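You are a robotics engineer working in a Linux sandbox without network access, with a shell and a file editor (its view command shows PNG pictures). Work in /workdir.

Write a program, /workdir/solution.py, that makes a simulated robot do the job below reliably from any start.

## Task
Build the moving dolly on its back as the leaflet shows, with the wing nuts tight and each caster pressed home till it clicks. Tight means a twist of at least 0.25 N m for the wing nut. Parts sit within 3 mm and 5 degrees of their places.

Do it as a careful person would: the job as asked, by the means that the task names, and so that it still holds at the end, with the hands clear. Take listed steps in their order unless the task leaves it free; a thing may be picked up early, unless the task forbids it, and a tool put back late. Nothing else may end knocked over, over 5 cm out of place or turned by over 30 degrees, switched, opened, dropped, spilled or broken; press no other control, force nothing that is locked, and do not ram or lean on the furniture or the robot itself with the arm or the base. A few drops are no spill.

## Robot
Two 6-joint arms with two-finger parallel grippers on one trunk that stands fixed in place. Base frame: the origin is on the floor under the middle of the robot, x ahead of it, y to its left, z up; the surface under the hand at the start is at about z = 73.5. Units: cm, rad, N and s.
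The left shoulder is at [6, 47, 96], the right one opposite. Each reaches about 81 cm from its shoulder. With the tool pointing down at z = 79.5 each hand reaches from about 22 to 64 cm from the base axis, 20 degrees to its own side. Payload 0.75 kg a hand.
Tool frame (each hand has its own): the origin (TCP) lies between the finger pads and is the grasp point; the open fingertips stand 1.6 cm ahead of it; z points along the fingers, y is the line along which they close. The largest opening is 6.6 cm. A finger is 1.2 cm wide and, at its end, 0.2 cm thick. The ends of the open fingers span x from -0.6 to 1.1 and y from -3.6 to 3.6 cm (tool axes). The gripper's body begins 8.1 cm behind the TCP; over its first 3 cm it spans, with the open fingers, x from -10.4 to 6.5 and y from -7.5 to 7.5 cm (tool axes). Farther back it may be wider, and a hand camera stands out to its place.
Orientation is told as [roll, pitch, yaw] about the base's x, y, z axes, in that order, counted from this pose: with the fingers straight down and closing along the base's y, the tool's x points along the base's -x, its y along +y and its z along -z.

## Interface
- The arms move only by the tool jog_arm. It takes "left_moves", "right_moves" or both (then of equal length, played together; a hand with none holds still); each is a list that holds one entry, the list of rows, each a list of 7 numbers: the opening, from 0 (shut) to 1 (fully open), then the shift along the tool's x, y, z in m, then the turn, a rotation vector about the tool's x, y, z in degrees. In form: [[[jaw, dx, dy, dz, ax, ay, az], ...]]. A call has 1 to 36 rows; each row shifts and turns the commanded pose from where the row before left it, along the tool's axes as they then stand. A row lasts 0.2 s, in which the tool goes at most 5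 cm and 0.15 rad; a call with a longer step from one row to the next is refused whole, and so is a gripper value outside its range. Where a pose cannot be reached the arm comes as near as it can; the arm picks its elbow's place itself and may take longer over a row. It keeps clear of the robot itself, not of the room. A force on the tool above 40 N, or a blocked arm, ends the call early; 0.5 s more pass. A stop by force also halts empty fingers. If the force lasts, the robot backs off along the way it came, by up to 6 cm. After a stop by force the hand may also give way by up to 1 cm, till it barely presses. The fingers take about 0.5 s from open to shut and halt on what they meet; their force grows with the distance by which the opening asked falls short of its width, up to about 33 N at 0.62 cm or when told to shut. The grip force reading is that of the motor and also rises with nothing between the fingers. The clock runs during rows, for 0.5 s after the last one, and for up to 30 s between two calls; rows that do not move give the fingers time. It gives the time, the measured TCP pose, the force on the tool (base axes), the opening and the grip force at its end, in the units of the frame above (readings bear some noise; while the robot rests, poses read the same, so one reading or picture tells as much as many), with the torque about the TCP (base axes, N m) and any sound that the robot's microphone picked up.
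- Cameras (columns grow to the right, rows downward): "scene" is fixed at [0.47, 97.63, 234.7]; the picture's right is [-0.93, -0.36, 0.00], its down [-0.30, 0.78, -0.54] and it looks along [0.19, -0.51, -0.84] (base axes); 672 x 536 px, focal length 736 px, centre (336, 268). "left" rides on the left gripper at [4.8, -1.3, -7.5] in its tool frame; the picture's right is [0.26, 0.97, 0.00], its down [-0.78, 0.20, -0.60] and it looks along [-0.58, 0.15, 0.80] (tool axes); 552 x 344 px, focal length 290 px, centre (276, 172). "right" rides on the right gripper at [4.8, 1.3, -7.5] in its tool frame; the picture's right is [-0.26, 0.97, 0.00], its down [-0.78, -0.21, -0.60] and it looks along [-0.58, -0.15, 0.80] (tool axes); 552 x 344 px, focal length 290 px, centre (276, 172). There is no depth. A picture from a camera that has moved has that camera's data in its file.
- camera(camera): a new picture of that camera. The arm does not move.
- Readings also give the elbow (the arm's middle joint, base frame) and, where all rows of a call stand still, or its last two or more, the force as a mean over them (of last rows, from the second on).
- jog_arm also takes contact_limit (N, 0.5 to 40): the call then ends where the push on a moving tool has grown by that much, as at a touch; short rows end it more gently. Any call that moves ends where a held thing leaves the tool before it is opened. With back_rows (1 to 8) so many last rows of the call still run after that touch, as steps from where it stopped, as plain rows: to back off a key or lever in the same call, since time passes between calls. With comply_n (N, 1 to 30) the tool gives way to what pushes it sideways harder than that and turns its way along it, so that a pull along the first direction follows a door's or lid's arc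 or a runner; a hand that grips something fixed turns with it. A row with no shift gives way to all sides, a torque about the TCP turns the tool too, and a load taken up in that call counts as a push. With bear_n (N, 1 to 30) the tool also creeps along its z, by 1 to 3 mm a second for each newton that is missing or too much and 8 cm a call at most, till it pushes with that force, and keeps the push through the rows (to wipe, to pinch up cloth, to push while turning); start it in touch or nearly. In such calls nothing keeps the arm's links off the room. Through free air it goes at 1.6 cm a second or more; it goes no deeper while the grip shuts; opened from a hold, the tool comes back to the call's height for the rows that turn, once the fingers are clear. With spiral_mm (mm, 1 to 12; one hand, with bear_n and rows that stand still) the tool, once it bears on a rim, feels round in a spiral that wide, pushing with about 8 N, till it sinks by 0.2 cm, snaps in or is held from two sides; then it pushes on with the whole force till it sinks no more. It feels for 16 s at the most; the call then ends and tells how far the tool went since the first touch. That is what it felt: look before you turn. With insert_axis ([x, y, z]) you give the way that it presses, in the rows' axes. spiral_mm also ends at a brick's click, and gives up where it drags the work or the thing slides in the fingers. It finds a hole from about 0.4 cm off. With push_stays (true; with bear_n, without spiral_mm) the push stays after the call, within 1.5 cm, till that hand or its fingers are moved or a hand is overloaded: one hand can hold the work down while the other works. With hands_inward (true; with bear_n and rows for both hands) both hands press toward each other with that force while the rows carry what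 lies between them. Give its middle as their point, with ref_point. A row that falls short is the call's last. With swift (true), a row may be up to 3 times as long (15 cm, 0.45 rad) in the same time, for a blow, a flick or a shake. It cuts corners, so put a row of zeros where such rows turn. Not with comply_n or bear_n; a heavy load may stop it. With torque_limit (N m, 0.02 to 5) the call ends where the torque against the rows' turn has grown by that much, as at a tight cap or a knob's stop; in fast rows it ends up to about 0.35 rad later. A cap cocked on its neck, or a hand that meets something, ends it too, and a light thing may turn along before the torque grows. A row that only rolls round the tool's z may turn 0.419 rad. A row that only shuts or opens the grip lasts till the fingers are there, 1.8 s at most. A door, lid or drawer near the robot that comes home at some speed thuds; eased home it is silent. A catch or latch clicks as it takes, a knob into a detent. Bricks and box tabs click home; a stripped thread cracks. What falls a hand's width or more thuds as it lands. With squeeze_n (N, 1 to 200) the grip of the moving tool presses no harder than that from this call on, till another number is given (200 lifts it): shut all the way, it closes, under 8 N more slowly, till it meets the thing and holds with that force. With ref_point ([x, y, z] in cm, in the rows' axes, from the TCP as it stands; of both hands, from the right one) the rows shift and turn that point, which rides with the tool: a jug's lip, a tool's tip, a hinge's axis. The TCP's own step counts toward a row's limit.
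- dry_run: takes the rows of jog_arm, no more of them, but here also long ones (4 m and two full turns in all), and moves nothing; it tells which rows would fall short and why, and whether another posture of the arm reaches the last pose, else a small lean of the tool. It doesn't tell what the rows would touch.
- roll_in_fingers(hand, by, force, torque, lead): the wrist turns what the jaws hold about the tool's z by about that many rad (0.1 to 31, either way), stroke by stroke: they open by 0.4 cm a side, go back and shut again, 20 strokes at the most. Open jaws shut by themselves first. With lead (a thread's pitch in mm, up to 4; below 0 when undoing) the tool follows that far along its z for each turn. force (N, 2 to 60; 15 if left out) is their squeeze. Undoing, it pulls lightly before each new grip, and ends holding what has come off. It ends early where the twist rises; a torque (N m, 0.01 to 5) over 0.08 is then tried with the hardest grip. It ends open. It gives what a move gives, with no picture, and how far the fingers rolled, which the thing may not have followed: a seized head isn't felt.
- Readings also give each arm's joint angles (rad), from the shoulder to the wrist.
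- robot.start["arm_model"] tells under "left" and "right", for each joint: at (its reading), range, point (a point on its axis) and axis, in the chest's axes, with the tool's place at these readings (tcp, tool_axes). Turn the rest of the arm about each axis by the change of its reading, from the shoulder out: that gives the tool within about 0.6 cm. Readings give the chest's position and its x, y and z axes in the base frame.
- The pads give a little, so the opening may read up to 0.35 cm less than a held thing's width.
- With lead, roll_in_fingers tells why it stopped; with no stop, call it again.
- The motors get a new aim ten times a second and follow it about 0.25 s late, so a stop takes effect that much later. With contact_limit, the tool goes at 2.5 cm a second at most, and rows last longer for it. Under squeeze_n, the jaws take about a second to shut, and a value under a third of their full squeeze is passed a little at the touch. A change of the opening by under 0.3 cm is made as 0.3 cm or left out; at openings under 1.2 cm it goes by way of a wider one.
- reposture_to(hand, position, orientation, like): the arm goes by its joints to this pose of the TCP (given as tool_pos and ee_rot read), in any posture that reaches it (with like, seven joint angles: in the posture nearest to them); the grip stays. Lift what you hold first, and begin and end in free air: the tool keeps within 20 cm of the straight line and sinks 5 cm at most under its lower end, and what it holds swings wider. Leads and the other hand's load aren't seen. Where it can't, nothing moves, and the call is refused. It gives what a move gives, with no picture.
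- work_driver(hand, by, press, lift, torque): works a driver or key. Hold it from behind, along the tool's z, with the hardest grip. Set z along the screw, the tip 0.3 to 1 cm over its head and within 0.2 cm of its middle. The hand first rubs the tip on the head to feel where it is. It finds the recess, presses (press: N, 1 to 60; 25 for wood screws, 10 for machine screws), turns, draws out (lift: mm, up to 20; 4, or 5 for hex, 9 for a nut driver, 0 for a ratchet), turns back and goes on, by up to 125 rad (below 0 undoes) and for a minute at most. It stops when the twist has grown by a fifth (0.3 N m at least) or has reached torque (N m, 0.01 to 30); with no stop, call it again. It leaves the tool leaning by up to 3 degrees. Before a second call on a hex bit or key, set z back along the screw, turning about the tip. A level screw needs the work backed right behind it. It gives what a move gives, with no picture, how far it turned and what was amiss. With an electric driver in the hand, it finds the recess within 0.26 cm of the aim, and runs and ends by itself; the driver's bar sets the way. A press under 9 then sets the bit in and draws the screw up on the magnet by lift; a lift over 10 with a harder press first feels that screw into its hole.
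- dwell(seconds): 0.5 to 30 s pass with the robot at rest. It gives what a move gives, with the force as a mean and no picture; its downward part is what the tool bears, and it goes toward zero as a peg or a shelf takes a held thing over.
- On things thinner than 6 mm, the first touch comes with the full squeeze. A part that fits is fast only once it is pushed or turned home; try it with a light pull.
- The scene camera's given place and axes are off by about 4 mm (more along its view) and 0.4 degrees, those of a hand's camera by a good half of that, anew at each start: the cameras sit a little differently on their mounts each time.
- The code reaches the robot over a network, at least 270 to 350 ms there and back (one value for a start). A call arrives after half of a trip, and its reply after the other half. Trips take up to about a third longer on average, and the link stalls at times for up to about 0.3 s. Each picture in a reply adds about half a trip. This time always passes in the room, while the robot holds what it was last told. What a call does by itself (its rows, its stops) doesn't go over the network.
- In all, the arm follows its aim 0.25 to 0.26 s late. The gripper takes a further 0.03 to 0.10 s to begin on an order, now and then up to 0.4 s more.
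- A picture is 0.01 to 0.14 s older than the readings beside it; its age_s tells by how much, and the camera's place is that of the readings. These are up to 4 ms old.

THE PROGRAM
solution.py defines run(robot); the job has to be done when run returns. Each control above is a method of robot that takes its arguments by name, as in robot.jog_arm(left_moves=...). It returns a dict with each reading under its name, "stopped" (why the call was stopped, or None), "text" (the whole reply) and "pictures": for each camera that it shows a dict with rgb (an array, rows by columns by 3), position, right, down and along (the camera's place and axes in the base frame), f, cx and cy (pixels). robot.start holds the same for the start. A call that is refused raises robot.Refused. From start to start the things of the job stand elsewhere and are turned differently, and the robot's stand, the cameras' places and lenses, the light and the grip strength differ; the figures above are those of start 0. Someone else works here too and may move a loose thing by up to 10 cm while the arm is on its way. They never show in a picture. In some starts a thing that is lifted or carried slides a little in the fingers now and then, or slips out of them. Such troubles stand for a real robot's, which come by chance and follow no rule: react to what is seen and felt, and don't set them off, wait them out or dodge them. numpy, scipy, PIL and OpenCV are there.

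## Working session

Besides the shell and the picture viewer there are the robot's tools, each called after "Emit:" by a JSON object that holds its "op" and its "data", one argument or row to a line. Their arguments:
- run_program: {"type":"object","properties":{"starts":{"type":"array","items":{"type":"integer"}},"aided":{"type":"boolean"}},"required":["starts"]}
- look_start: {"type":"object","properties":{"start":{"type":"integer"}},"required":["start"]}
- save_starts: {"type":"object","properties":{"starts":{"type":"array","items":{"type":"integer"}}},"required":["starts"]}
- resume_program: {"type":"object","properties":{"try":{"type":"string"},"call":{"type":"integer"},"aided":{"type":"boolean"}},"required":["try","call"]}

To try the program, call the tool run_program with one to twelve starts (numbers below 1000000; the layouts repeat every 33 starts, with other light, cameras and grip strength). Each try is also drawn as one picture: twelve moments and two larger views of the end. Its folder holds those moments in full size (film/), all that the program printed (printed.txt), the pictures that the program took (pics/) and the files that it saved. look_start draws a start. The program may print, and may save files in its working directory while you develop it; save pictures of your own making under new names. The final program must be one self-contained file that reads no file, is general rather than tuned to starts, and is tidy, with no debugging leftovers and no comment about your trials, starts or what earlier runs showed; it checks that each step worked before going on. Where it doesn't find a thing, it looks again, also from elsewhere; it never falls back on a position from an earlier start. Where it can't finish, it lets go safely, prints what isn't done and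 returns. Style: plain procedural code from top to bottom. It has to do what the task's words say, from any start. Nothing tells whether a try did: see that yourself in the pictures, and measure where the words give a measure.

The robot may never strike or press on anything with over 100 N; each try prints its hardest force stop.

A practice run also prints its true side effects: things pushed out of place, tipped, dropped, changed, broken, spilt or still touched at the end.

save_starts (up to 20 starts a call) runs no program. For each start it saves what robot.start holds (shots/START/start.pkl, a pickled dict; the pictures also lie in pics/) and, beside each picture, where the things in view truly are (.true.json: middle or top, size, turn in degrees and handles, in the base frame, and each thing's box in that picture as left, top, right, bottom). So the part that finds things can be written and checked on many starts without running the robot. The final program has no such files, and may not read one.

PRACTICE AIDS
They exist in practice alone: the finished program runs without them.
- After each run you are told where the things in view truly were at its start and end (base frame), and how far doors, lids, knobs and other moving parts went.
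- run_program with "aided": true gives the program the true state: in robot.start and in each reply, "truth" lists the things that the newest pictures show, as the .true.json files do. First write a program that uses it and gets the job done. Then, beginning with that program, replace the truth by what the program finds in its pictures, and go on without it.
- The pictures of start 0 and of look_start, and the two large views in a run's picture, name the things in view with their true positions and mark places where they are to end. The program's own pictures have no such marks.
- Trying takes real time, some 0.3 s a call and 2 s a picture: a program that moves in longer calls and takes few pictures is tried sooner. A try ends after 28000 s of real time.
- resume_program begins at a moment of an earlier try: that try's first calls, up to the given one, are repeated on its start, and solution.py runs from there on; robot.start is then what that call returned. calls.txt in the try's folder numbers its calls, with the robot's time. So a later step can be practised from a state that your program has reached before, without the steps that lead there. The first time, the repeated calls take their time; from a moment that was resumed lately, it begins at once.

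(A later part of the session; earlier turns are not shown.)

```bash
cd /workdir && cat src/p4_room.py src/p5_moves.py
```

```text
# ---------------------------------------------------------------- free room round the hand

CELL, MAP_ORIGIN, MAP_SIZE, MAP_LEVELS, FAR_ENOUGH = 0.25, np.array([8.0, -72.0]), np.array([320, 576]), 72, 8.0


def hand_cloud():
    """Points on the hand as (x, y, z, the way they move on opening, padding)."""
    points = []
    for z in (1.59, 1.2, 0.7, 0.1, -0.6, -1.5, -2.8, -4.3):
        k = (1.59 - z) / 5.89
        x0, x1, inner, outer = -0.19 - 2.12 * k, 0.78 + 1.2 * k, 0.58 * k, 0.2 + 2.58 * k
        for side in (-1, 1):
            points += [(x, side * y, z, side, 0.4 * k) for x, y in
                       ((x0, inner), (x1, inner), (x0, outer), (x1, outer), ((x0 + x1) / 2, outer))]
    points += [(3.3, side * y, -5.3, side, 0.4) for y in (0.7, 2.5) for side in (-1, 1)]
    points += [(x, y, -8.1, 0, 0.4) for x in (-3, 0, 3) for y in (-7.5, -4, 0, 4, 7.5)]
    points += [(x, y, z, 0, 0.8) for x, z in ((-6, -9), (-10.4, -9), (-10.4, -14)) for y in (-2.4, 2.4)]
    points += [(6.3, y, z, 0, 0.5) for y in (-2.2, 2.2) for z in (-7.2, -9.2)]
    points += [(0, 0, z, 0, 3.8) for z in (-14, -18, -22)]
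    return np.array(points)


def body_cloud(kind):
    points = np.vstack([s['points'] for s in SHAPES[kind]])
    points = np.vstack([points, points * dict(spine=(1, 0, 1), rail=(0, 1, 1)).get(kind, 1)])
    return points[np.unique(np.floor(points / 0.9), axis=0, return_index=True)[1]]


HAND_CLOUD = hand_cloud()
CLOUDS = {kind: body_cloud(kind) for kind in ('deck', 'leaflet', 'stand', 'spine', 'rail', 'nut', 'ring', 'caster')}


def cells_of(points):
    cells = ((points[..., :2] - MAP_ORIGIN) / CELL + 0.5).astype(np.int32)
    return cells[..., 0].clip(0, MAP_SIZE[0] - 1), cells[..., 1].clip(0, MAP_SIZE[1] - 1)


def room_of(things, steep):
    """A height map of the things and, level by level, the distance to them; height counts steep times."""
    tops = np.full(MAP_SIZE, TABLE_Z, np.float32)
    for thing in things:
        i, j = cells_of(apply(thing['T'], CORNERS[thing['kind']]))
        i, j = (a.ravel() for a in np.meshgrid(np.arange(i.min(), i.max() + 1), np.arange(j.min(), j.max() + 1)))
        eye = thing['T'][:3, 3] + [0, 0, 500]
        rays = unit(np.c_[MAP_ORIGIN + CELL * np.c_[i, j], np.full(len(i), TABLE_Z + 2)] - eye)
        tops[i, j] = np.maximum(tops[i, j], eye[2] + cast(eye, rays, [thing])[0] * rays[:, 2])
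    gaps, below = [], np.full(MAP_SIZE, FAR_ENOUGH, np.float32)
    for level in TABLE_Z + 0.05 + CELL * np.arange(MAP_LEVELS):
        below = np.minimum(below + steep * CELL, FAR_ENOUGH)
        if level < tops.max():
            below = np.minimum(below, CELL * (cv2.distanceTransform((tops <= level).astype(np.uint8), cv2.DIST_L2, 5) - 0.5))
        gaps.append(below)
    return dict(tops=tops, gaps=np.array(gaps), steep=steep)


def platform_gap(points):
    x, y, z = np.moveaxis(points, -1, 0)
    return np.minimum(np.maximum(x - PLATFORM_X, z - PLATFORM_Z), np.maximum(np.hypot(x - 6, abs(y) - 47) - 7.5, z - 101))


def gap_at(room, points):
    """How far points are from anything."""
    i, j = cells_of(points)
    level = ((points[..., 2] - TABLE_Z) / CELL + 0.5).astype(np.int32).clip(0, MAP_LEVELS - 1)
    gap = np.minimum(room['gaps'][level, i, j], room['steep'] * (points[..., 2] - room['tops'][i, j]))
    for leaflet in all_of('leaflet'):
        x, y, z = np.moveaxis(apply(inv(leaflet['T']), points), -1, 0)
        gap = np.minimum(gap, np.maximum(np.maximum(0.88 * (LEAFLET_SLOPE * z - x), abs(y) - LEAFLET_HALF), z - LEAFLET_HEIGHT) - 1)
    return np.minimum(gap, platform_gap(points))


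def hand_points(tools, opening):
    points = HAND_CLOUD[:, :3] + np.asarray(opening)[..., None, None] / 2 * HAND_CLOUD[:, 3:4] * [0, 1, 0]
    return apply(tools, points)


def hand_gap(room, hand, q, opening):
    """The hand's least gap. The robot also keeps off its platform by the motors' reckoning."""
    gap = np.minimum(gap_at(room, hand_points(tool_at(hand, q), opening) - HAND_CLOUD[:, 4:] * [0, 0, 0.5]),
                     platform_gap(hand_points(forward(hand, q), opening)) + 0.3)
    return (gap - HAND_CLOUD[:, 4]).min(axis=-1)


def room_for(*free, steep=3):
    """The room among all things but the given ones and those in a hand."""
    return room_of([t for t in others_than(*free) if not t['held'] and t['kind'] != 'leaflet'], steep)


# ---------------------------------------------------------------- moving the arms

FULL_OPEN = 6.6
WEIGHT = dict(spine=1.8, rail=2.3, nut=0.1, ring=0.3, caster=1.2)
PLAY = np.array([2.0, 5.5, 3.4, 2.6, 2.5, 2.6]) / 1000
GIVE = np.array([2.2, 2.2, 2.2, 10, 10, 10]) / 1000
SHOWS_FRICTION = np.array([False, True, True, True, True, False])


def take_reading(reply):
    for hand in SIDE:
        told = frame(Rotation.from_euler('xyz', reply[hand + '_ee_rot']).as_matrix(), reply[hand + '_tool_pos']) @ DOWN
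        STATE[hand].update(q=inverse(hand, told), width=reply[hand + '_width'], grasp=reply[hand + '_grasp_force'],
                           force=np.array(reply[hand + '_force']), torque=np.array(reply[hand + '_wrist_torque']))
    for thing in STATE['things']:
        if thing['held']:
            thing['T'] = tool_of(thing['held']) @ thing['grip']


def held_by(hand):
    return next((thing for thing in STATE['things'] if thing['held'] == hand), None)


def load_of(hand):
    return WEIGHT[held_by(hand)['kind']] if held_by(hand) else 0.0


def slack_of(hand, q):
    """How far each joint sags under gravity, and the play that friction leaves it to either side of that."""
    links, load = chain(hand, q), load_of(hand)
    elbow, wrist, tool = (((links[k] - links[0])[..., :3, 3] * links[0][..., :3, 0]).sum(-1) for k in (2, 3, 5))
    outer, sag = 0.328 * (wrist - elbow) + 0.246 * (tool - wrist), np.zeros(np.shape(q))
    sag[..., 1] = (0.447 * elbow + outer + 0.04 * load * tool) / 1000
    sag[..., 2] = (0.86 * outer + 0.04 * load * (tool - elbow)) / 1000
    return sag, PLAY + sag * [0, 0.43, 0.29, 0, 0, 0]


def felt_way(hand):
    """Where each joint stands in its play, by the motors' torques: from -1 to 1 in free air, beyond that in touch."""
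    arm = STATE[hand]
    links, (sag, play) = chain(hand, arm['q']), slack_of(hand, arm['q'])
    wrist, tool, lift = links[3][:3, 3], links[5][:3, 3], [0, 0, load_of(hand)]
    torque = np.array([(T[:3, 2] * SIDE[hand] if k in (0, 3, 5) else -T[:3, 1]) @
                       (arm['torque'] + (np.cross(wrist - T[:3, 3], arm['force']) + np.cross(tool - T[:3, 3], lift)) / 100)
                       for k, T in enumerate(links)]) + sag * [0, 29, 15, 0, 0, 0]
    friction = np.array([0.5, 0.31 + 66 * sag[1], 0.66, 0.07, 0.16, 0.08])
    way = (torque / friction).clip(-1, 1)
    return np.where(SHOWS_FRICTION | (abs(way) == 1), way + (torque - way * friction) * GIVE / play, 0)


def order_for(hand, q, way):
    sag, play = slack_of(hand, q)
    return forward(hand, q - sag + play * way)


def rest_for(hand, orders):
    """Where the joints come to rest in free air on a straight move to each of these orders."""
    q, asked = STATE[hand]['q'], inverse(hand, orders)
    sag, play = slack_of(hand, asked)
    return q.clip(asked + sag - play, asked + sag + play)


def send(hand, steps, opening=None, touching=False, **options):
    """Plays steps (shift and rotation vector in the tool's axes), then works out what the motors now aim at."""
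    arm = STATE[hand]
    if opening is not None:
        arm['opening'] = float(np.clip(opening, 0, FULL_OPEN))
    for first in range(0, len(steps), 36):
        some, before = np.array(steps[first:first + 36], float), arm['q']
        rows = np.c_[np.full(len(some), arm['opening'] / FULL_OPEN), some[:, :3] / 100, np.degrees(some[:, 3:])]
        reply = STATE['robot'].jog_arm(**{hand + '_moves': [rows.tolist()]}, **options)
        take_reading(reply)
        STATE['clicked'] |= any(word in reply['text'].partition('heard:')[2] for word in ('snap', 'click'))
        reply['short'] = 'out of reach' in reply['text']
        for step in some:
            arm['order'] = arm['order'] @ motion(step)
        expected = rest_for(hand, arm['order'])  # DEV
        if reply['stopped'] or reply['short']:
            break
    (sag, play), felt, moved = slack_of(hand, arm['q']), felt_way(hand), arm['q'] - before
    way = (inverse(hand, arm['order']) + sag - arm['q']) / play
    if reply['stopped'] or reply['short'] or 'bear_n' in options:
        way = felt
    elif not touching:
        trust = SHOWS_FRICTION * (1.0 if abs(moved[:5]).max() > 0.15 else 0.5)
        way = (1 - trust) * way.clip(-1, 1) + trust * felt.clip(-1, 1)
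        way = np.where((abs(moved) > 0.003) & (abs(moved) < 0.15) & (way * moved > 0), np.sign(moved), way)
    arm.update(way=way, order=order_for(hand, arm['q'], way))
    trace_reply(hand, reply, expected, felt)  # DEV
    return reply


def went_through(reply):
    return not (reply['stopped'] or reply['short'])


def steps_between(A, B, step=4.5):
    six = six_of(inv(A) @ B)
    n = int(max(np.linalg.norm(six[:3]) / step, np.linalg.norm(six[3:]) / 0.14)) + 1
    poses = np.array([A @ motion(six * k / n) for k in range(n + 1)])
    return list(six_of(inv(poses[:-1]) @ poses[1:]))


def drive(hand, path, opening=None, **options):
    """Runs the joints along a path, leading each by its sag and play."""
    arm = STATE[hand]
    q, way, order, steps = arm['q'], arm['way'].clip(-1, 1), arm['order'], []
    for target in path:
        way, q = np.clip(way + (target - q) / 0.0015, -1, 1), target
        steps += steps_between(order, order_for(hand, q, way))
        order = order_for(hand, q, way)
    return send(hand, steps, opening, **options)


def glide(hand, T, step=1.5, **options):
    """Takes the tool to T in a straight line; False where that is out of reach or the call was stopped."""
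    path = joints_for(hand, line(tool_of(hand), T, step))
    if path[:, 2].min() < 0.3 or path[:, 4].min() < 0.12 or abs(path[:, 5]).max() > 3.04:
        return False
    return went_through(drive(hand, path, **options))


def shove(hand, by, step=0.4, **options):
    """Shifts the order by so much in the base's axes, without turning it."""
    n = int(np.linalg.norm(by) / step) + 1
    return send(hand, [np.r_[by @ STATE[hand]['order'][:3, :3] / n, 0, 0, 0]] * n, **options)


def nudge(hand, T, point=(0, 0, 1), step=0.4, **options):
    """Brings a point of the tool to where T has it by a plain shift, which the arm follows best."""
    goal = apply(T, point)
    best = goal - apply(tool_of(hand), point)
    for spread in (0.6, 0.25, 0.1, 0.04):
        tries = np.vstack([best, best + spread * RANDOM.normal(size=(300, 3))])
        off = apply(tool_at(hand, rest_for(hand, shift(*tries.T) @ STATE[hand]['order'])), point) - goal
        best = tries[(np.linalg.norm(off * [1, 1, 0.5], axis=1) + 0.03 * np.linalg.norm(tries, axis=1)).argmin()]
    went_through(shove(hand, best, step, **options))
    off = apply(tool_of(hand), point) - goal
    trace('nudged', off)  # DEV
    return off


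def settle(hand, T, point=(0, 0, 1), across=0.08, height=0.15, tries=4):
    """Nudges till the point reads close to where T has it."""
    off = apply(tool_of(hand), point) - apply(T, point)
    for _ in range(tries):
        if np.hypot(*off[:2]) < across and abs(off[2]) < height:
            break
        off = nudge(hand, T, point)
    return abs(off).max() < 0.5


def pressing(hand):
    """How hard the tool presses down beyond what friction reads as."""
    return STATE[hand]['force'][2] + load_of(hand) - 3.0


def give_under(hand, force):
    """How far the joints give when the fingers press straight down with this force."""
    links = chain(hand, STATE[hand]['q'])
    return GIVE * [(-SIDE[hand] * T[:3, 2] if k in (0, 3, 5) else T[:3, 1]) @ np.cross(links[5][:3, 3] - T[:3, 3], [0, 0, -force / 100])
                   for k, T in enumerate(links)]


def stroke(hand, by, force=0):
    """Moves the tool slowly by so much while it presses down."""
    path = joints_for(hand, line(tool_of(hand), shift(*by) @ tool_of(hand), 0.3))
    return went_through(drive(hand, path + give_under(hand, force), touching=True))


def haul(hand, by, force=0):
    """Moves the tool by so much along the table against a drag, adding to the order what the soft joints give way."""
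    arm, way, goal = STATE[hand], unit(by), tool_of(hand)[:3, 3] + by
    for _ in range(16):
        rest = (goal - tool_of(hand)[:3, 3]) @ way
        if rest < 0.45 or apart(arm['order'], forward(hand, arm['q'])) > 5.5 or np.hypot(*arm['force'][:2]) > 30:
            break
        lift = 0.03 * (pressing(hand) - force) if force else 0
        if not went_through(shove(hand, way * min(rest, 1) + [0, 0, lift], 0.3, touching=True)):
            break


def ease(hand):
    """Takes the strain out of the joints, so that the arm has no reason to creep."""
    arm = STATE[hand]
    send(hand, steps_between(arm['order'], order_for(hand, arm['q'], 0), 1.5))


def work_jaws(hand, opening, **options):
    return send(hand, np.zeros((2, 6)), opening, **options)


def roll(hand, angle, pace=0.4, **options):
    """Turns the wrist's last joint alone; a positive angle is clockwise, seen from the arm."""
    n = int(abs(angle) / pace) + 1
    return send(hand, [np.zeros(6)] * ('opening' in options) + [[0, 0, 0, 0, 0, angle / n]] * n, **options)


def joint_line(hand, qa, qb):
    tools = forward(hand, np.linspace(qa, qb, 9))
    steps = six_of(inv(tools[:-1]) @ tools[1:])
    n = int(8 * max(np.linalg.norm(steps[:, :3], axis=1).max() / 3.2, np.linalg.norm(steps[:, 3:], axis=1).max() / 0.12)) + 1
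    return np.linspace(qa, qb, n + 1)[1:]


def raised(hand, q, z):
    """The arm's joints with the tool at least at height z, drawn in as far as the reach needs."""
    T = tool_at(hand, q)
    inward = unit(np.array([6, 47 * SIDE[hand]]) - T[:2, 3])
    for draw in (0, 1, 2, 4, 6):
        up = joints_for(hand, shift(*(inward * draw), max(z - T[2, 3], 0)) @ T)
        if up[2] > 0.4:
            break
    return up.clip(np.minimum(JOINT_LOW, q), np.maximum(JOINT_HIGH, q))


def path_gaps(room, hand, path, opening):
    gaps, load = hand_gap(room, hand, path, opening), held_by(hand)
    if load:
        gaps = np.minimum(gaps, gap_at(room, apply(tool_at(hand, path) @ load['grip'], CLOUDS[load['kind']])).min(axis=-1))
    return gaps


def routes(hand, qa, qb):
    """Ways from one posture to another, as lists of postures, the lowest and shortest first."""
    found = []
    for z in (0, 82, 83.5, 85, 87, 89, 92, 96, 101):
        ua, ub = raised(hand, qa, z), raised(hand, qb, z)
        middles = ((ua + ub) / 2 + np.outer((0, 0.25, -0.25), (0, -1, 1, 0, 0, 0))).clip(JOINT_LOW, JOINT_HIGH)
        found += [np.array([qa, ua, middle, ub, qb]) for middle in middles]
    return sorted(found, key=lambda stops: tool_at(hand, stops)[:, 2, 3].max() + 3 * abs(np.diff(stops, axis=0)).sum())


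def travel(hand, T, opening=None):
    """Takes the tool to T over the things on the table, by the lowest way that leaves room."""
    arm, room = STATE[hand], room_for(steep=1)
    qa, qb = arm['q'], joints_for(hand, T)
    best = (-np.inf, None)
    for stops in routes(hand, qa, qb):
        path = np.vstack([joint_line(hand, a, b) for a, b in zip(stops, stops[1:]) if abs(a - b).max() > 1e-4] + [[qb]])
        fine = np.vstack([[qa], np.linspace(np.vstack([[qa], path[:-1]]), path, 4, axis=1)[:, 1:].reshape(-1, 6)])
        gaps, tools = path_gaps(room, hand, fine, max(arm['width'], opening or 0)), tool_at(hand, fine)
        needed = np.minimum(gaps[0] + 0.5 * apart(tools, tools[0]), gaps[-1] + 0.5 * apart(tools, tools[-1])) - 0.4
        spare = (gaps - np.minimum(needed, 2.2)).min()
        if spare > best[0] + 0.2 or spare >= 0:
            best = (spare, path)
        if spare >= 0:
            break
    trace('travel', hand, tool_at(hand, best[1])[:, 2, 3].max().round(1), round(best[0], 2), len(best[1]))  # DEV
    return went_through(drive(hand, best[1], opening))


def park(hand):
    if not STATE[hand]['parked']:
        STATE[hand]['parked'] = travel(hand, shift(27, 52 * SIDE[hand], 100) @ DOWN, FULL_OPEN)


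def take_turn(hand):
    """One arm works at a time; the other waits at its own side."""
    park('left' if hand == 'right' else 'right')
    STATE[hand]['parked'] = False
```

View /workdir/runs/033_start64/film.png

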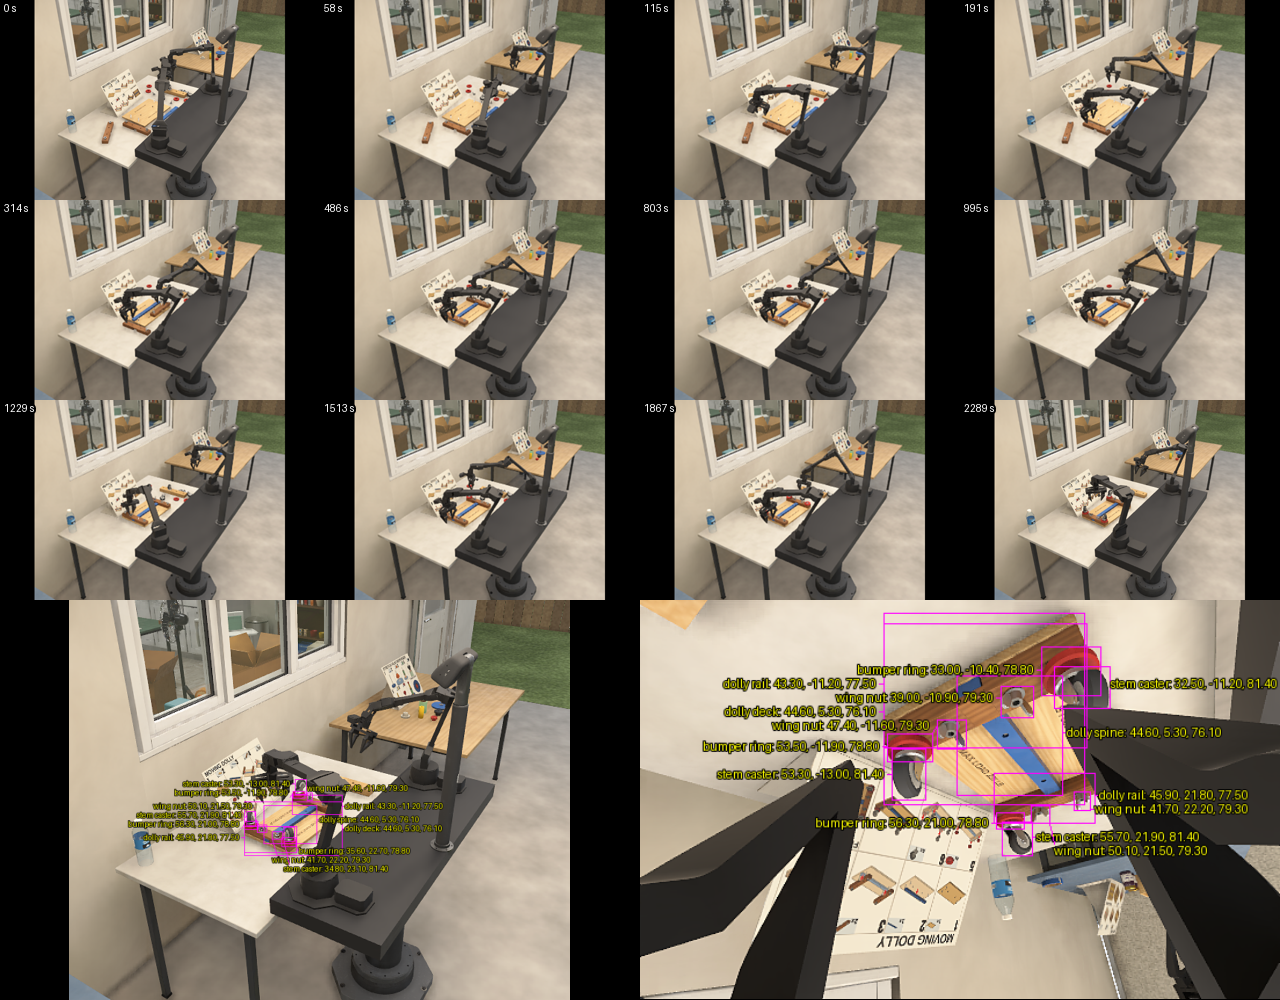

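```bash
cd /workdir && cat src/p6a_looks.py src/p6b_finding.py
```

```text
# ---------------------------------------------------------------- looking

ERROR_SPREAD = np.array([.012, .006, .006] + [.04] * 3 + [.25, .25, .7] + [.06] * 3 + [.004] * 3)


def told_mount(hand):
    s = SIDE[hand]
    return frame(square(np.array([[0.2558 * s, -0.7756, -0.5771], [0.9667, 0.2054 * s, 0.1525 * s], [0, -0.597, 0.8023]])),
                 [4.77, -1.26 * s, -7.52])


def find_mount(hand, picture):
    """Where the camera truly sits on the hand, from the open fingers in its picture."""
    view = dict(view_of(picture), T=told_mount(hand))
    fingers = fingers_at(np.eye(4), STATE[hand]['width'])
    fit([view], fingers, [], [(fingers, view['T'], [0.2] * 3 + [0.003] * 3)], (20, 8, 4))
    trace('mount', hand, [round(f['match'], 2) for f in fingers])  # DEV
    return shift(0, STATE[hand]['width'] / 2) @ inv(fingers[0]['T']) @ view['T']


def robot_in_view(camera, tool=None):
    """The parts of the robot that may hide something from a camera."""
    parts = [new_thing('platform', np.eye(4))]
    for hand in SIDE:
        links = chain(hand, STATE[hand]['q'])
        parts.append(new_thing('foot', links[0]))
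        if hand == camera:
            parts += fingers_at(tool, STATE[hand]['width'])
        else:
            parts += [new_thing('link', links[1]), new_thing('link', links[2]), new_thing('palm', links[5])]
            parts += fingers_at(links[5], STATE[hand]['width'])
    return parts


def look(camera):
    view = view_of(STATE['robot'].camera(camera=camera)['pictures'][camera])
    if camera in SIDE:
        view['q'] = inverse(camera, view['T'] @ inv(told_mount(camera)))
        view['tool'] = tool_at(camera, view['q'])
        view['T'] = view['tool'] @ STATE[camera]['mount']
    return dict(view, camera=camera, robot=robot_in_view(camera, view.get('tool')))


def assembly():
    return [STATE['deck']] + [thing for thing in STATE['things'] if thing['seat'] is not None]


def move_assembly(T):
    change = T @ inv(STATE['deck']['T'])
    for thing in assembly():
        thing['T'] = change @ thing['T']


def flat_at(x, y, yaw):
    return shift(x, y, TABLE_Z) @ rz(yaw)


def level_assembly():
    T = STATE['deck']['T']
    move_assembly(flat_at(T[0, 3], T[1, 3], yaw_of(T)))


def solve_errors(sights):
    """Both arms' errors and the deck's place, from where each picture puts its hand over the deck."""
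    T = STATE['deck']['T']
    spread = np.r_[ERROR_SPREAD, ERROR_SPREAD, 3, 3, 0.2]
    start = np.r_[np.zeros(30), T[0, 3], T[1, 3], yaw_of(T)]

    def misfit(x):
        values, rows = start + x * spread, [x]
        for errors, hand in zip((values[:15], values[15:30]), SIDE):
            own = [s for s in sights if s['hand'] == hand]
            if own:
                eyes = tool_at(hand, np.array([s['q'] for s in own]), errors) @ STATE[hand]['mount']
                off = six_of(inv(eyes) @ flat_at(*values[30:]) @ inv(np.array([s['deck'] for s in own])))
                off = np.einsum('nij,nj->ni', np.array([s['weight'] for s in own]), off)
                rows.append((off / (1 + (off ** 2).sum(1, keepdims=True) / 25) ** 0.25).ravel())
        return np.concatenate(rows)

    values = start + least_squares(misfit, np.zeros(33), max_nfev=40).x * spread
    STATE['left']['errors'], STATE['right']['errors'] = values[:15], values[15:30]
    move_assembly(flat_at(*values[30:]))


def sight_of(view, deck, rough):
    """Where the deck lies in a hand's camera whose own place is in doubt; None where it isn't seen well."""
    for spread, reaches in (([0.5] * 3 + [0.015] * 3, (20, 8, 4, 2.5)), ([1] * 3 + [0.04] * 3, (48, 12, 6, 3)),
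                            ([2] * 3 + [0.06] * 3, (80, 24, 8, 3)))[rough:]:
        seen = dict(deck)
        doubt = fit([view], [seen], others_than(deck), [([seen], view['T'], spread)], reaches)
        trace_view('sight', view, seen)  # DEV
        if doubt is not None and seen['match'] > 0.72 and seen['seen'] > 50:
            doubt = doubt + np.diag([0.03] * 3 + [0.0012] * 3) ** 2
            return dict(hand=view['camera'], q=view['q'], deck=inv(view['T']) @ seen['T'], weight=np.linalg.cholesky(inv(doubt)).T)
    return None


def viewpoint(hand, target, distance, heading, tilt, roll=0.0):
    """A tool pose whose camera has the target in the part of its picture that the fingers leave free."""
    return shift(*target) @ rz(heading) @ ry(-tilt) @ DOWN @ rz(roll) @ shift(-4.8 + 0.4 * distance, 0, 7.5 - distance)


def calibrate(hand, sights):
    """Looks at the deck from postures that differ in every joint."""
    s, before = SIDE[hand], len(sights)
    take_turn(hand)
    room = room_for(steep=1)
    x, y = STATE['deck']['T'][:2, 3]
    n = 600
    poses = np.array([viewpoint(hand, (x + a, y + s * b, 75), d, -s * heading, tilt, roll) for a, b, d, heading, tilt, roll in
                      RANDOM.uniform([-8, 2, 21, -1, -0.25, -1.2], [4, 16, 30, 2.2, 0.5, 1.2], (n, 6))])
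    q = joints_for(hand, poses)
    ok = in_range(q) & (q[:, 2] > 0.55) & (q[:, 4] > 0.5) & (abs(q[:, 5]) < 2.6) & (poses[:, 2, 3] > 87)
    ok &= hand_gap(room, hand, q, FULL_OPEN) > 2
    q, used = q[ok], [STATE[hand]['q']]
    for _ in range(14):
        scale = np.array([2, 2, 1.5, 1.5, 1.5, 0.7])
        novelty = np.linalg.norm((q[:, None] - np.array(used)) * scale, axis=2).min(1)
        used.append(q[np.argmax(novelty - 0.35 * abs(q - STATE[hand]['q']).max(1))])
        travel(hand, tool_at(hand, used[-1]), FULL_OPEN)
        sight = sight_of(look(hand), STATE['deck'], len(sights) < before + 2)
        if sight:
            sights.append(sight)
            solve_errors(sights)
            trace('errors', STATE[hand]['errors'].round(3))  # DEV
        if len(sights) == before + 8:
            break
    return len(sights) > before + 4


# ---------------------------------------------------------------- finding things

def resting(kind, up):
    """The pose of a thing that lies on a top with its own direction up pointing upward."""
    T = frame(Rotation.align_vectors([[0, 0, 1]], [up])[0].as_matrix(), 0)
    return shift(z=-apply(T, CORNERS[kind])[:, 2].min()) @ T


def rolled_over(kind, *degrees):
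    """The poses of a thing that touches a top when it is rolled by these angles about its length."""
    turns = (ry if kind in ('rail', 'ring') else rx)(np.radians(degrees))
    corners = apply(turns, CORNERS[kind])
    low, high = corners.min(axis=1), corners.max(axis=1)
    return shift(*-(low + (high - low) * [0.5, 0.5, 0]).T) @ turns


RESTS = {kind: [resting(kind, (0, 0, 1))] for kind in ('deck', 'stand', 'spine', 'rail', 'nut', 'ring')}
RESTS['caster'] = [resting('caster', (-0.18, side * 0.98, -0.08)) for side in (1, -1)]
RESTS['caster'].append(np.eye(4))
RESTS['leaflet'] = [np.eye(4)]
FALLEN = {kind: rolled_over(kind, *degrees) for kind, degrees in dict(spine=[90], rail=[90, 130, 180], nut=[114], ring=[90]).items()}
COLOUR = dict(deck=PINE, leaflet=PAPER, stand=PINE, spine=BLUE, rail=TEAK, ring=RED, caster=TYRE, nut=STEEL)
MATCH = dict(deck=0.65, leaflet=0.6, stand=0.55, spine=0.6, rail=0.6, nut=0.55, ring=0.6, caster=0.54)
# The materials in light and shade, against the table: log brightness, red over green, green over blue.
PAINTS = np.array([(0, 0, 0, TABLE), (-0.45, 0, 0, TABLE), (-0.15, 0.145, 0.27, PINE), (-0.6, 0.17, 0.25, PINE), (-0.7, 0.32, 0.33, TEAK),
                   (-1.2, 0.34, 0.28, TEAK), (-0.48, -0.33, -0.4, BLUE), (-0.85, 0.88, 0.06, RED), (-1.15, 0, -0.02, TYRE)])
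FIRST_MATCH = dict(nut=0.75, ring=0.75, caster=0.68)
COUNT = dict(deck=1, leaflet=1, stand=1, spine=1, rail=2, nut=4, ring=4, caster=4)
HEART = dict(caster=WHEEL, nut=(0, 0, 1.1), ring=(0, 0, 0))
LENGTHWISE = dict(spine=np.eye(3)[0], rail=np.eye(3)[1], stand=np.eye(3)[1])
TABLE_LOW, TABLE_HIGH = np.array([16, -62]), np.array([80, 64])


def stencil_of(kind, rest):
    """Points on a resting thing's own colour, and points just beside it."""
    corners, step = apply(rest, CORNERS[kind]), min(0.2 + RADIUS[kind] / 40, 0.6)
    rim = (2, 4) if kind == 'leaflet' else (0.6, 1.3)
    x, y = np.meshgrid(*(np.arange(corners[:, k].min() - rim[1], corners[:, k].max() + rim[1], step) for k in (0, 1)))
    points = np.c_[x.ravel(), y.ravel(), np.zeros(x.size)]
    rays = unit(points - [0, 0, 2000])
    depth, stuff, _, _ = cast(np.array([0, 0, 2000]), rays, [new_thing(kind, rest)])
    points[:, 2] = 2000 + depth * rays[:, 2]
    inside = points[stuff == COLOUR[kind]]
    far, nearest = cKDTree(inside[:, :2]).query(points[:, :2])
    points[:, 2] = inside[nearest, 2]
    beside = points[(far > rim[0]) & (far < rim[1])]
    return [RANDOM.choice(some, 50 + int(6 * RADIUS[kind])) for some in (inside, beside)]


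STENCILS = {kind: stencil_of(kind, RESTS[kind][0]) for kind in COLOUR}


def on_table(points):
    return ((points[..., :2] > TABLE_LOW) & (points[..., :2] < TABLE_HIGH)).all(axis=-1)


def foreseen(view, things):
    """For each pixel the material, owner and point that the known things make it show."""
    height, width = view['image'].shape[:2]
    rays, eye = rays_of(view, np.stack(np.meshgrid(np.arange(width), np.arange(height)), axis=-1).reshape(-1, 2)), view['T'][:3, 3]
    depth, stuff, _, owner = cast(eye, rays, things)
    depth = np.minimum(depth, (eye[2] - TABLE_Z) / np.maximum(-rays[:, 2], 1e-3))
    return stuff.reshape(height, width), owner.reshape(height, width), (eye + depth[:, None] * rays).reshape(height, width, 3)


def grown(mask, pixels):
    return cv2.dilate(mask.astype(np.uint8), cv2.getStructuringElement(cv2.MORPH_ELLIPSE, (2 * pixels + 1,) * 2)) > 0


def paints_of(view, bare):
    """The material that each pixel's colour speaks for, and where there is fine grey detail."""
    logs = np.log(view['image'] + 8)
    tints = np.dstack([logs.mean(axis=2), logs[..., 0] - logs[..., 1], logs[..., 1] - logs[..., 2]])
    white = STATE['white'].get(view['camera'], np.array([5.3, 0.07, 0.12]))
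    if bare.sum() > 4000:
        white = np.median(tints[bare & (tints[..., 0] >= np.median(tints[bare, 0]))], axis=0)
        STATE['white'][view['camera']] = white
    paint = PAINTS[(((tints[:, :, None] - white - PAINTS[:, :3]) * [0.3, 1, 1]) ** 2).sum(axis=3).argmin(axis=2), 3]
    smooth = cv2.GaussianBlur(tints[..., 0], (0, 0), 0.8)
    detail = cv2.morphologyEx(smooth, cv2.MORPH_GRADIENT, np.ones((3, 3))) > 0.11
    return paint, detail & ((paint == TABLE) | (paint == TYRE))


def stencil_scores(view, clues, stencil, poses):
    """From 1.5, where the clues fill the stencil and end at its edge, down to -1.5."""
    means = []
    for points in stencil:
        u, v = np.moveaxis(project(view, apply(poses, points)) + 1.5, -1, 0)
        means.append(clues[v.clip(0, len(clues) - 1).astype(int), u.clip(0, clues.shape[1] - 1).astype(int)].mean(axis=-1))
    return means[0] - 0.5 * means[1]


def lay_stencil(view, clues, kind, tops, seeds):
    """The level pose that lays a kind's stencil best on the clues, by a random search from points that show its colour."""
    stencil, clues, eye = STENCILS[kind], np.pad(clues, 1), view['T'][:3, 3]
    yaws = RANDOM.uniform(-1, 1, 3000) * (0.6 if kind == 'leaflet' else PI)
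    marks, seeds = (rz(yaws)[:, :3, :3] @ RANDOM.choice(stencil[0], 3000)[..., None])[..., 0], RANDOM.choice(seeds, 3000)
    places = np.c_[(seeds + (eye - seeds) * marks[:, 2:] / (eye[2] - seeds[:, 2:]) - marks)[:, :2], yaws]
    for spread in (0, 1, 1, 0.6, 0.4, 0.25, 0.15):
        if spread:
            noise = spread * RANDOM.normal(size=(500, 3)) * [0.5 + RADIUS[kind] / 10, 0.5 + RADIUS[kind] / 10, 0.12]
            places = np.vstack([places, RANDOM.choice(places, 500) + noise])
        poses = shift(places[:, 0], places[:, 1], tops[cells_of(places)]) @ rz(places[:, 2])
        scores = stencil_scores(view, clues, stencil, poses) - 3 * ~on_table(places)
        best = np.argsort(-scores)[:12]
        places = places[best]
    return scores[best[0]], poses[best[0]]


def guesses(kind, pose):
    """The poses that a resting thing may have whose colour lies as the stencil does."""
    rest = RESTS[kind][0]
    if kind == 'nut':
        return [pose @ rz(k * PI / 6) @ rest for k in range(6)]
    if kind != 'caster':
        return [pose @ rest]
    wheel = apply(pose @ rest, WHEEL)
    poses = [shift(*wheel[:2], pose[2, 3]) @ rz(k * PI / 6) @ shift(*-apply(r, WHEEL)[:2]) @ r for r in RESTS[kind][:2] for k in range(12)]
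    holes = [stand['T'] @ shift(0, y, STAND_TOP) for stand in all_of('stand') for y in STAND_HOLES]
    return poses + [hole @ rz(k * PI / 6) for hole in holes if np.hypot(*(hole[:2, 3] - wheel[:2])) < 4.5 for k in range(12)]


def matches(thing):
    return thing['match'] > MATCH[thing['kind']] and thing['seen'] > 8


def fit_loose(view, thing, slack, turn=None, tilt=None, polish=(3, 2.5)):
    """A copy of a thing that is fitted to the view, as it may have slid, turned and tilted so far."""
    trial, tilt = dict(thing), tilt or (0.08 if thing['kind'] == 'caster' or lean_of(thing['T']) > 0.05 else 0.01)
    spread = [slack, slack, 0.1 + tilt * max(RADIUS[thing['kind']] / 2 - 2, 1), tilt, tilt, turn or slack / max(RADIUS[thing['kind']], 3) * 1.5]
    reach = int(1.8 * slack * view['f'] / apart(view['T'], thing['T'])) + 6
    near = [t for t in others_than(thing) if apart(t['T'], thing['T']) < RADIUS[t['kind']] + RADIUS[thing['kind']] + 10]
    doubt = fit([view], [trial], near, [([trial], level_at(thing['T']), spread)], (reach, 6, *polish))
    return dict(trial, doubt=np.inf if doubt is None else np.sqrt(doubt[0, 0] + doubt[1, 1]))


def merit(thing):
    return thing['seen'] * (thing['match'] - 0.5)


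def swung(view, caster):
    """The best fit of a caster whose wheel is known better than the way its fork points."""
    swings = (shift(*WHEEL) @ HALF_TURNS[:, None] @ ry(np.arange(20) * PI / 10) @ shift(*np.negative(WHEEL))).reshape(-1, 4, 4)
    poses = caster['T'] @ swings
    trials = [dict(caster, T=T) for T in poses[apply(poses, CORNERS['caster'])[..., 2].min(axis=1) > TABLE_Z - 1.2]] + [caster]
    for keep in (41, 8, 3):
        trials = sorted((fit_loose(view, t, 0.25, 0.1, 0.1) for t in trials[-keep:]), key=merit)
    return trials[-1]


def sunk(T, kind, tops):
    """How deep the points of a thing would lie in what is under it."""
    points = apply(T, CLOUDS[kind])
    return tops[cells_of(points)] - points[:, 2]


def tumbled(view, kind, pose, shows, tops):
    """The best fit of a small thing in any attitude, for one that leans on something or has fallen."""
    eye, heart = view['T'][:3, 3], apply(pose @ RESTS[kind][0], HEART[kind])
    pixels, middle = np.argwhere(shows)[:, ::-1], project(view, heart)
    for _ in range(3):
        away = np.linalg.norm(pixels - middle, axis=1)
        middle = pixels[away <= away.min() + 3 * view['f'] / np.linalg.norm(heart - eye)].mean(axis=0)
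    ray, top, trials = rays_of(view, middle), min(pose[2, 3], TABLE_Z + DECK_TOP * (apart(pose, STATE['deck']['T']) < 23)), []
    turns = Rotation.from_quat(RANDOM.normal(size=(dict(caster=300, nut=120, ring=60)[kind], 4))).as_matrix()
    for k, R in enumerate([*turns, *(R for rest in FALLEN.get(kind, []) for R in (ALL_ROUND @ rest)[:, :3, :3])]):
        T = frame(R, 0) @ shift(*np.negative(HEART[kind]))
        T = shift(*(eye + ray * (top - apply(T, CORNERS[kind])[:, 2].min() - eye[2]) / ray[2])) @ T
        for _ in range(2 * (k % 2)):
            T = shift(*ray * sunk(T, kind, tops).max() / ray[2]) @ T
        if T[2, 2] > dict(caster=-0.5, nut=-1, ring=-0.1)[kind]:
            trials.append(fit_loose(view, new_thing(kind, T), 0.5, 0.25, 0.25, ()))
    for keep in (16, 4):
        trials = [fit_loose(view, t, 0.3, 0.15, 0.15) for t in sorted(trials, key=merit)[-keep:]]
    return swung(view, max(trials, key=merit)) if kind == 'caster' else max(trials, key=merit)


def propped(view, thing, pose):
    """The best fit of a long part that has rolled over or lies aslant on other things."""
    kind, tops = thing['kind'], room_for()['tops']
    eye, along = view['T'][:3, 3], LENGTHWISE[kind]
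    rests = (HALF_TURNS[:, None] @ FALLEN[kind]).reshape(-1, 4, 4)
    poses = [pose @ shift(*slide * along) @ rest for rest in [RESTS[kind][0], *rests] for slide in (0, 2, -2, 4, -4)]
    if tops[cells_of(apply(thing['T'], 1.2 * CLOUDS[kind]))].max() > TABLE_Z + 0.5:
        for k, (slide, pitch, roll) in enumerate(RANDOM.uniform(-1, 1, (160, 3)) * [8, 0.16, 0.3]):
            rest = RESTS[kind][0] if k < 100 else rests[k % len(rests)]
            T = pose @ motion(np.r_[slide * along, pitch * np.cross(along, (0, 0, 1)) + roll * along]) @ rest
            poses.append(shift(*(eye - T[:3, 3]) * sunk(T, kind, tops).max() / (eye[2] - T[2, 3])) @ T)
    trials = [new_thing(kind, T) for T in poses]
    for keep, slack in ((len(trials), 1.5), (12, 1), (4, 0.4)):
        trials = [fit_loose(view, t, slack, 0.05, slack / 15) for t in trials[-keep:]]
        trials = sorted((t for t in trials if apply(t['T'], CORNERS[kind])[:, 2].min() > TABLE_Z - 0.8), key=merit)
    return max([thing] + trials, key=merit)


def end_in_view(view, thing, clues):
    """Whether the clues tell how far along its own length a long thing lies."""
    slid = [dict(thing, T=thing['T'] @ shift(*slide * LENGTHWISE[thing['kind']])) for slide in (0, 3, -3)]
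    cover = [clues[foreseen(view, [t])[1] == 0].sum() for t in slid]
    return cover[0] > max(cover[1:]) + 100


def discover(view, kinds):
    """Adds to the known things those of the given kinds that the view shows and that are not yet accounted for."""
    stuff, _, points = foreseen(view, view['robot'] + STATE['things'])
    paint, detail = paints_of(view, (stuff == TABLE) & on_table(points))
    hidden = grown(grown(stuff == ROBOT, 8) & np.isin(paint, (TYRE, TABLE)) & (view['image'].mean(axis=2) < 120), 3)
    near = np.linalg.norm(points - view['T'][:3, 3], axis=2) < 50
    tops = room_of([t for t in STATE['things'] if t['seat'] is not None or t['kind'] in ('deck', 'stand')], 1)['tops']
    for kind in kinds:
        seated = [t for t in all_of(kind) if t['seat'] is not None]
        if kind == 'leaflet':
            shows = grown(detail, 4) & ~grown(stuff == PINE, 4)
        elif kind == 'nut':
            shows = grown(detail & ~grown(np.isin(stuff, (STEEL, TYRE, HUB, HOLE, PAPER)), 6) & ~grown(paint == TEAK, 3), 1)
            shows &= ~(grown(stuff == TABLE, 4) & grown(stuff != TABLE, 4))
        else:
            shows = (paint == COLOUR[kind]) & ~grown((stuff == COLOUR[kind]) | (stuff == PAPER), 3)
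        for _ in range(8):
            seeds = points[shows & ~hidden & on_table(points - [20 * (kind == 'leaflet'), 0, 0]) & (near | (kind in ('deck', 'leaflet')))]
            if len(seeds) < 30 or COUNT[kind] == len(seated) or COUNT[kind] == len(all_of(kind)) == 1:
                break
            score, pose = lay_stencil(view, np.where(hidden, 0, np.where(shows, 1, -1)), kind, tops, seeds)
            if score < (0.8 if kind == 'nut' else 0.45):
                break
            best = max((fit_loose(view, new_thing(kind, T), 0.4 + RADIUS[kind] / 20, 0.2 if RADIUS[kind] < 8 else 0.05)
                        for T in guesses(kind, pose)), key=merit)
            plain = new_thing(kind, pose @ RESTS[kind][0])
            if best['match'] < 0.75 and kind in HEART and len(all_of(kind)) < COUNT[kind] and share_in_view(view, plain, []) > 0.9:
                best = max(best, tumbled(view, kind, pose, shows & ~hidden, tops), key=merit)
                trace('tumbled')  # DEV
            elif best['match'] < 0.85 and kind in ('spine', 'rail') and len(all_of(kind)) < COUNT[kind] and score > 0.6:
                best = propped(view, best, pose)
                trace('propped')  # DEV
            good = matches(best) and best['doubt'] < (2.5 if kind == 'leaflet' else 0.4) and best['match'] > FIRST_MATCH.get(kind, 0)
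            good = good and all(apart(best['T'], t['T']) > (1.1 if kind == 'ring' else 2.4) for t in seated)
            if kind == 'deck' and view['camera'] in SIDE:
                good = good or sight_of(view, best, True) is not None
            if good and kind in HEART:
                good = (sunk(best['T'], kind, tops) > 0.7).mean() < 0.35
            if good and kind in LENGTHWISE:
                good = end_in_view(view, best, np.where(paint == stuff, -1, 1) * ((np.isin(stuff, (TABLE, PINE)) | shows) & ~hidden))
            trace('found' if good else 'rejected', kind, best['T'][:3, 3], 'score %.2f match %.2f seen %.0f doubt %.2f lean %.0f' % (score, best['match'], best['seen'], best['doubt'], np.degrees(lean_of(best['T']))))  # DEV
            covered, owner, _ = foreseen(view, [best if good else plain])
            shows &= ~grown(owner == 0, 4)
            if good:
                STATE['things'].append(best)
                stuff = np.where(owner == 0, covered, stuff)


def loose(kind=None):
    return [t for t in others_than(STATE['deck']) if t['seat'] is None and not t['held'] and kind in (None, t['kind'])]


def forget(thing):
    STATE.update(things=others_than(thing), missed=thing['T'][:2, 3])
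    thing['held'] = None


def in_picture(view, points, margin):
    pixels = project(view, points)
    return ((pixels > margin) & (pixels < np.array(view['image'].shape[1::-1]) - margin)).all(axis=-1)


def share_in_view(view, thing, others):
    points, eye = apply(thing['T'], CLOUDS[thing['kind']]), view['T'][:3, 3]
    depth = cast(eye, unit(points - eye), view['robot'] + others)[0]
    return (in_picture(view, points, 3) & (depth > np.linalg.norm(points - eye, axis=1) - 0.4)).mean()


def levelled(thing):
    """A thing's pose without the small errors in tilt and height that lying on a level top rules out."""
    T = thing['T']
    for rest in RESTS[thing['kind']]:
        for top in (TABLE_Z, TABLE_Z + DECK_TOP, TABLE_Z + STAND_TOP):
            if rest[2, :3] @ T[2, :3] > 0.997 and abs(T[2, 3] - rest[2, 3] - top) < 0.5:
                return frame(rz(yaw_of(T @ inv(rest)))[:3, :3] @ rest[:3, :3], [T[0, 3], T[1, 3], top + rest[2, 3]])
    return T


def take_in(view):
    """Brings what is known of the loose things up to date with a view."""
    for thing in sorted(loose(), key=lambda t: apart(t['T'], view['T'])):
        share = share_in_view(view, thing, others_than(thing))
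        if share > 0.2 and apart(thing['T'], view['T']) < 45 + RADIUS[thing['kind']] and thing['kind'] != 'leaflet':
            thing['T'] = levelled(thing)
            trial = fit_loose(view, thing, 0.6)
            if thing['kind'] == 'caster' and matches(trial) and trial['seen'] > 100 and levelled(thing) is thing['T']:
                trial = swung(view, trial)
            trace('refit', thing['kind'], trial['T'][:3, 3], 'by %.2f share %.2f match %.2f seen %.0f doubt %.2f' % (apart(trial['T'], thing['T']), share, trial['match'], trial['seen'], trial['doubt']), 'lean %.0f' % np.degrees(lean_of(trial['T'])))  # DEV
            if matches(trial) and trial['doubt'] < 0.3:
                thing['T'] = trial['T']
            elif not matches(trial) and share > max(trial['match'] + 0.15, 0.4):
                trace('FORGET', thing['kind'], thing['T'][:3, 3])  # DEV
                forget(thing)
    trace_look('take_in', view)  # DEV
    discover(view, ('leaflet', 'stand', 'spine', 'rail', 'ring', 'caster', 'nut'))


def patch(x0, x1, y0, y1):
    """A grid of points on the table."""
    x, y = np.meshgrid(np.arange(max(x0, 20), min(x1, 76), 2.5), np.arange(max(y0, -59), min(y1, 60), 2.5))
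    return np.c_[x.ravel(), y.ravel(), np.full(x.size, TABLE_Z + 1)]


def lookouts(hand, points):
    """Poses high over the things, and which of the points the hand's camera sees well from each."""
    targets = RANDOM.choice(points, 700)
    outward = np.arctan2(targets[:, 1] - 47 * SIDE[hand], targets[:, 0] - 6)
    poses = np.array([viewpoint(hand, target, distance, heading + turn, tilt, roll) for target, heading, (distance, turn, tilt, roll) in
                      zip(targets, outward, RANDOM.uniform([22, -1.9, -0.3, -0.6], [33, 1.9, 0.6, 0.6], (700, 4)))])
    q = joints_for(hand, poses)
    poses = poses[in_range(q) & (q[:, 2] > 0.55) & (poses[:, 2, 3] > 88) & (poses[:, 0, 3] < 64) & (hand_gap(room_for(steep=1), hand, q, FULL_OPEN) > 3.5)]
    eyes = poses @ STATE[hand]['mount']
    across, down, depth = np.moveaxis(apply(inv(eyes), points), -1, 0)
    height, far = eyes[:, 2, 3:] - TABLE_Z, np.linalg.norm([across, down, depth], axis=0)
    past_platform = points[:, 0] + (eyes[:, 0, 3:] - points[:, 0]) * (PLATFORM_Z - TABLE_Z) / height > PLATFORM_X + 3
    return poses, (abs(across) < 0.8 * depth) & (abs(down / depth + 0.25) < 0.23) & (far < np.minimum(42, 1.45 * height)) & past_platform


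def survey(hand, points, enough=lambda: False):
    """Looks over points of the table, as far as the hand gets to see them, or till enough is found. Returns the views."""
    take_turn(hand)
    poses, sees = lookouts(hand, points)
    unseen, views = sees.any(axis=0), []
    while (sees & unseen).sum(axis=1).max(initial=0) > min(2, len(points) / 40) and not enough():
        k = np.argmax((sees & unseen).sum(axis=1) / (3 + abs(joints_for(hand, poses) - STATE[hand]['q']).max(axis=1)))
        travel(hand, poses[k], FULL_OPEN)
        views.append(look(hand))
        take_in(views[-1])
        unseen &= ~sees[k]
    return views


def all_found():
    return all(len(all_of(kind)) >= n for kind, n in COUNT.items() if kind != 'leaflet')


def survey_table(enough=lambda: False):
    halves = (('left', patch(0, 70, 0, 99)), ('right', patch(0, 99, -99, 0)))
    return [view for hand, points in halves if not enough() for view in survey(hand, points, enough)]


def place_leaflet(views):
    """Fits the leaflet, which the hands have to keep off, to many views at once: a single one seldom shows its ends."""
    others = others_than(*all_of('leaflet'))

    def fitted(T):
        trial = new_thing('leaflet', T)
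        fit(views, [trial], others, [([trial], level_at(T), [1.5, 1.5, 0.05, 0.005, 0.005, 0.08])], (30, 10, 4))
        return trial

    x, y = STATE['deck']['T'][:2, 3]
    best = max((fitted(flat_at(x + far, y + side, 0)) for far in range(15, 31, 3) for side in (-6, 2, 10)), key=merit)
    best = max((fitted(best['T'] @ shift(y=slide)) for slide in range(-18, 19, 3)), key=merit)
    trace('leaflet', best['T'][:3, 3], 'match %.2f seen %.0f' % (best['match'], best['seen']))  # DEV
    if best['match'] > 0.5:
        places = [apply(inv(best['T']), thing['T'][:3, 3]) for thing in others]
        printed = [thing for thing, (x, y, _) in zip(others, places) if x > 0 and abs(y) < LEAFLET_HALF]
        STATE['things'] = without(others, *printed) + [best]


def find_deck():
    """Finds the deck with the scene camera or else with a hand's, and names its ends from right to left."""
    for hand in SIDE:
        park(hand)
    discover(look('scene'), ('deck', 'leaflet'))
    for hand, y in (('right', -12), ('left', 18), ('right', 0), ('left', 6)):
        if not all_of('deck'):
            take_turn(hand)
            travel(hand, viewpoint(hand, (38, y, TABLE_Z), 36, -0.7 * SIDE[hand], 0.1), FULL_OPEN)
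            discover(look(hand), ('deck', 'leaflet'))
    for deck in all_of('deck'):
        STATE['deck'] = dict(deck, T=deck['T'] @ rz(PI * (yaw_of(deck['T']) > 0)))
        STATE['things'] = [STATE['deck']] + others_than(deck)
    return bool(all_of('deck'))
```

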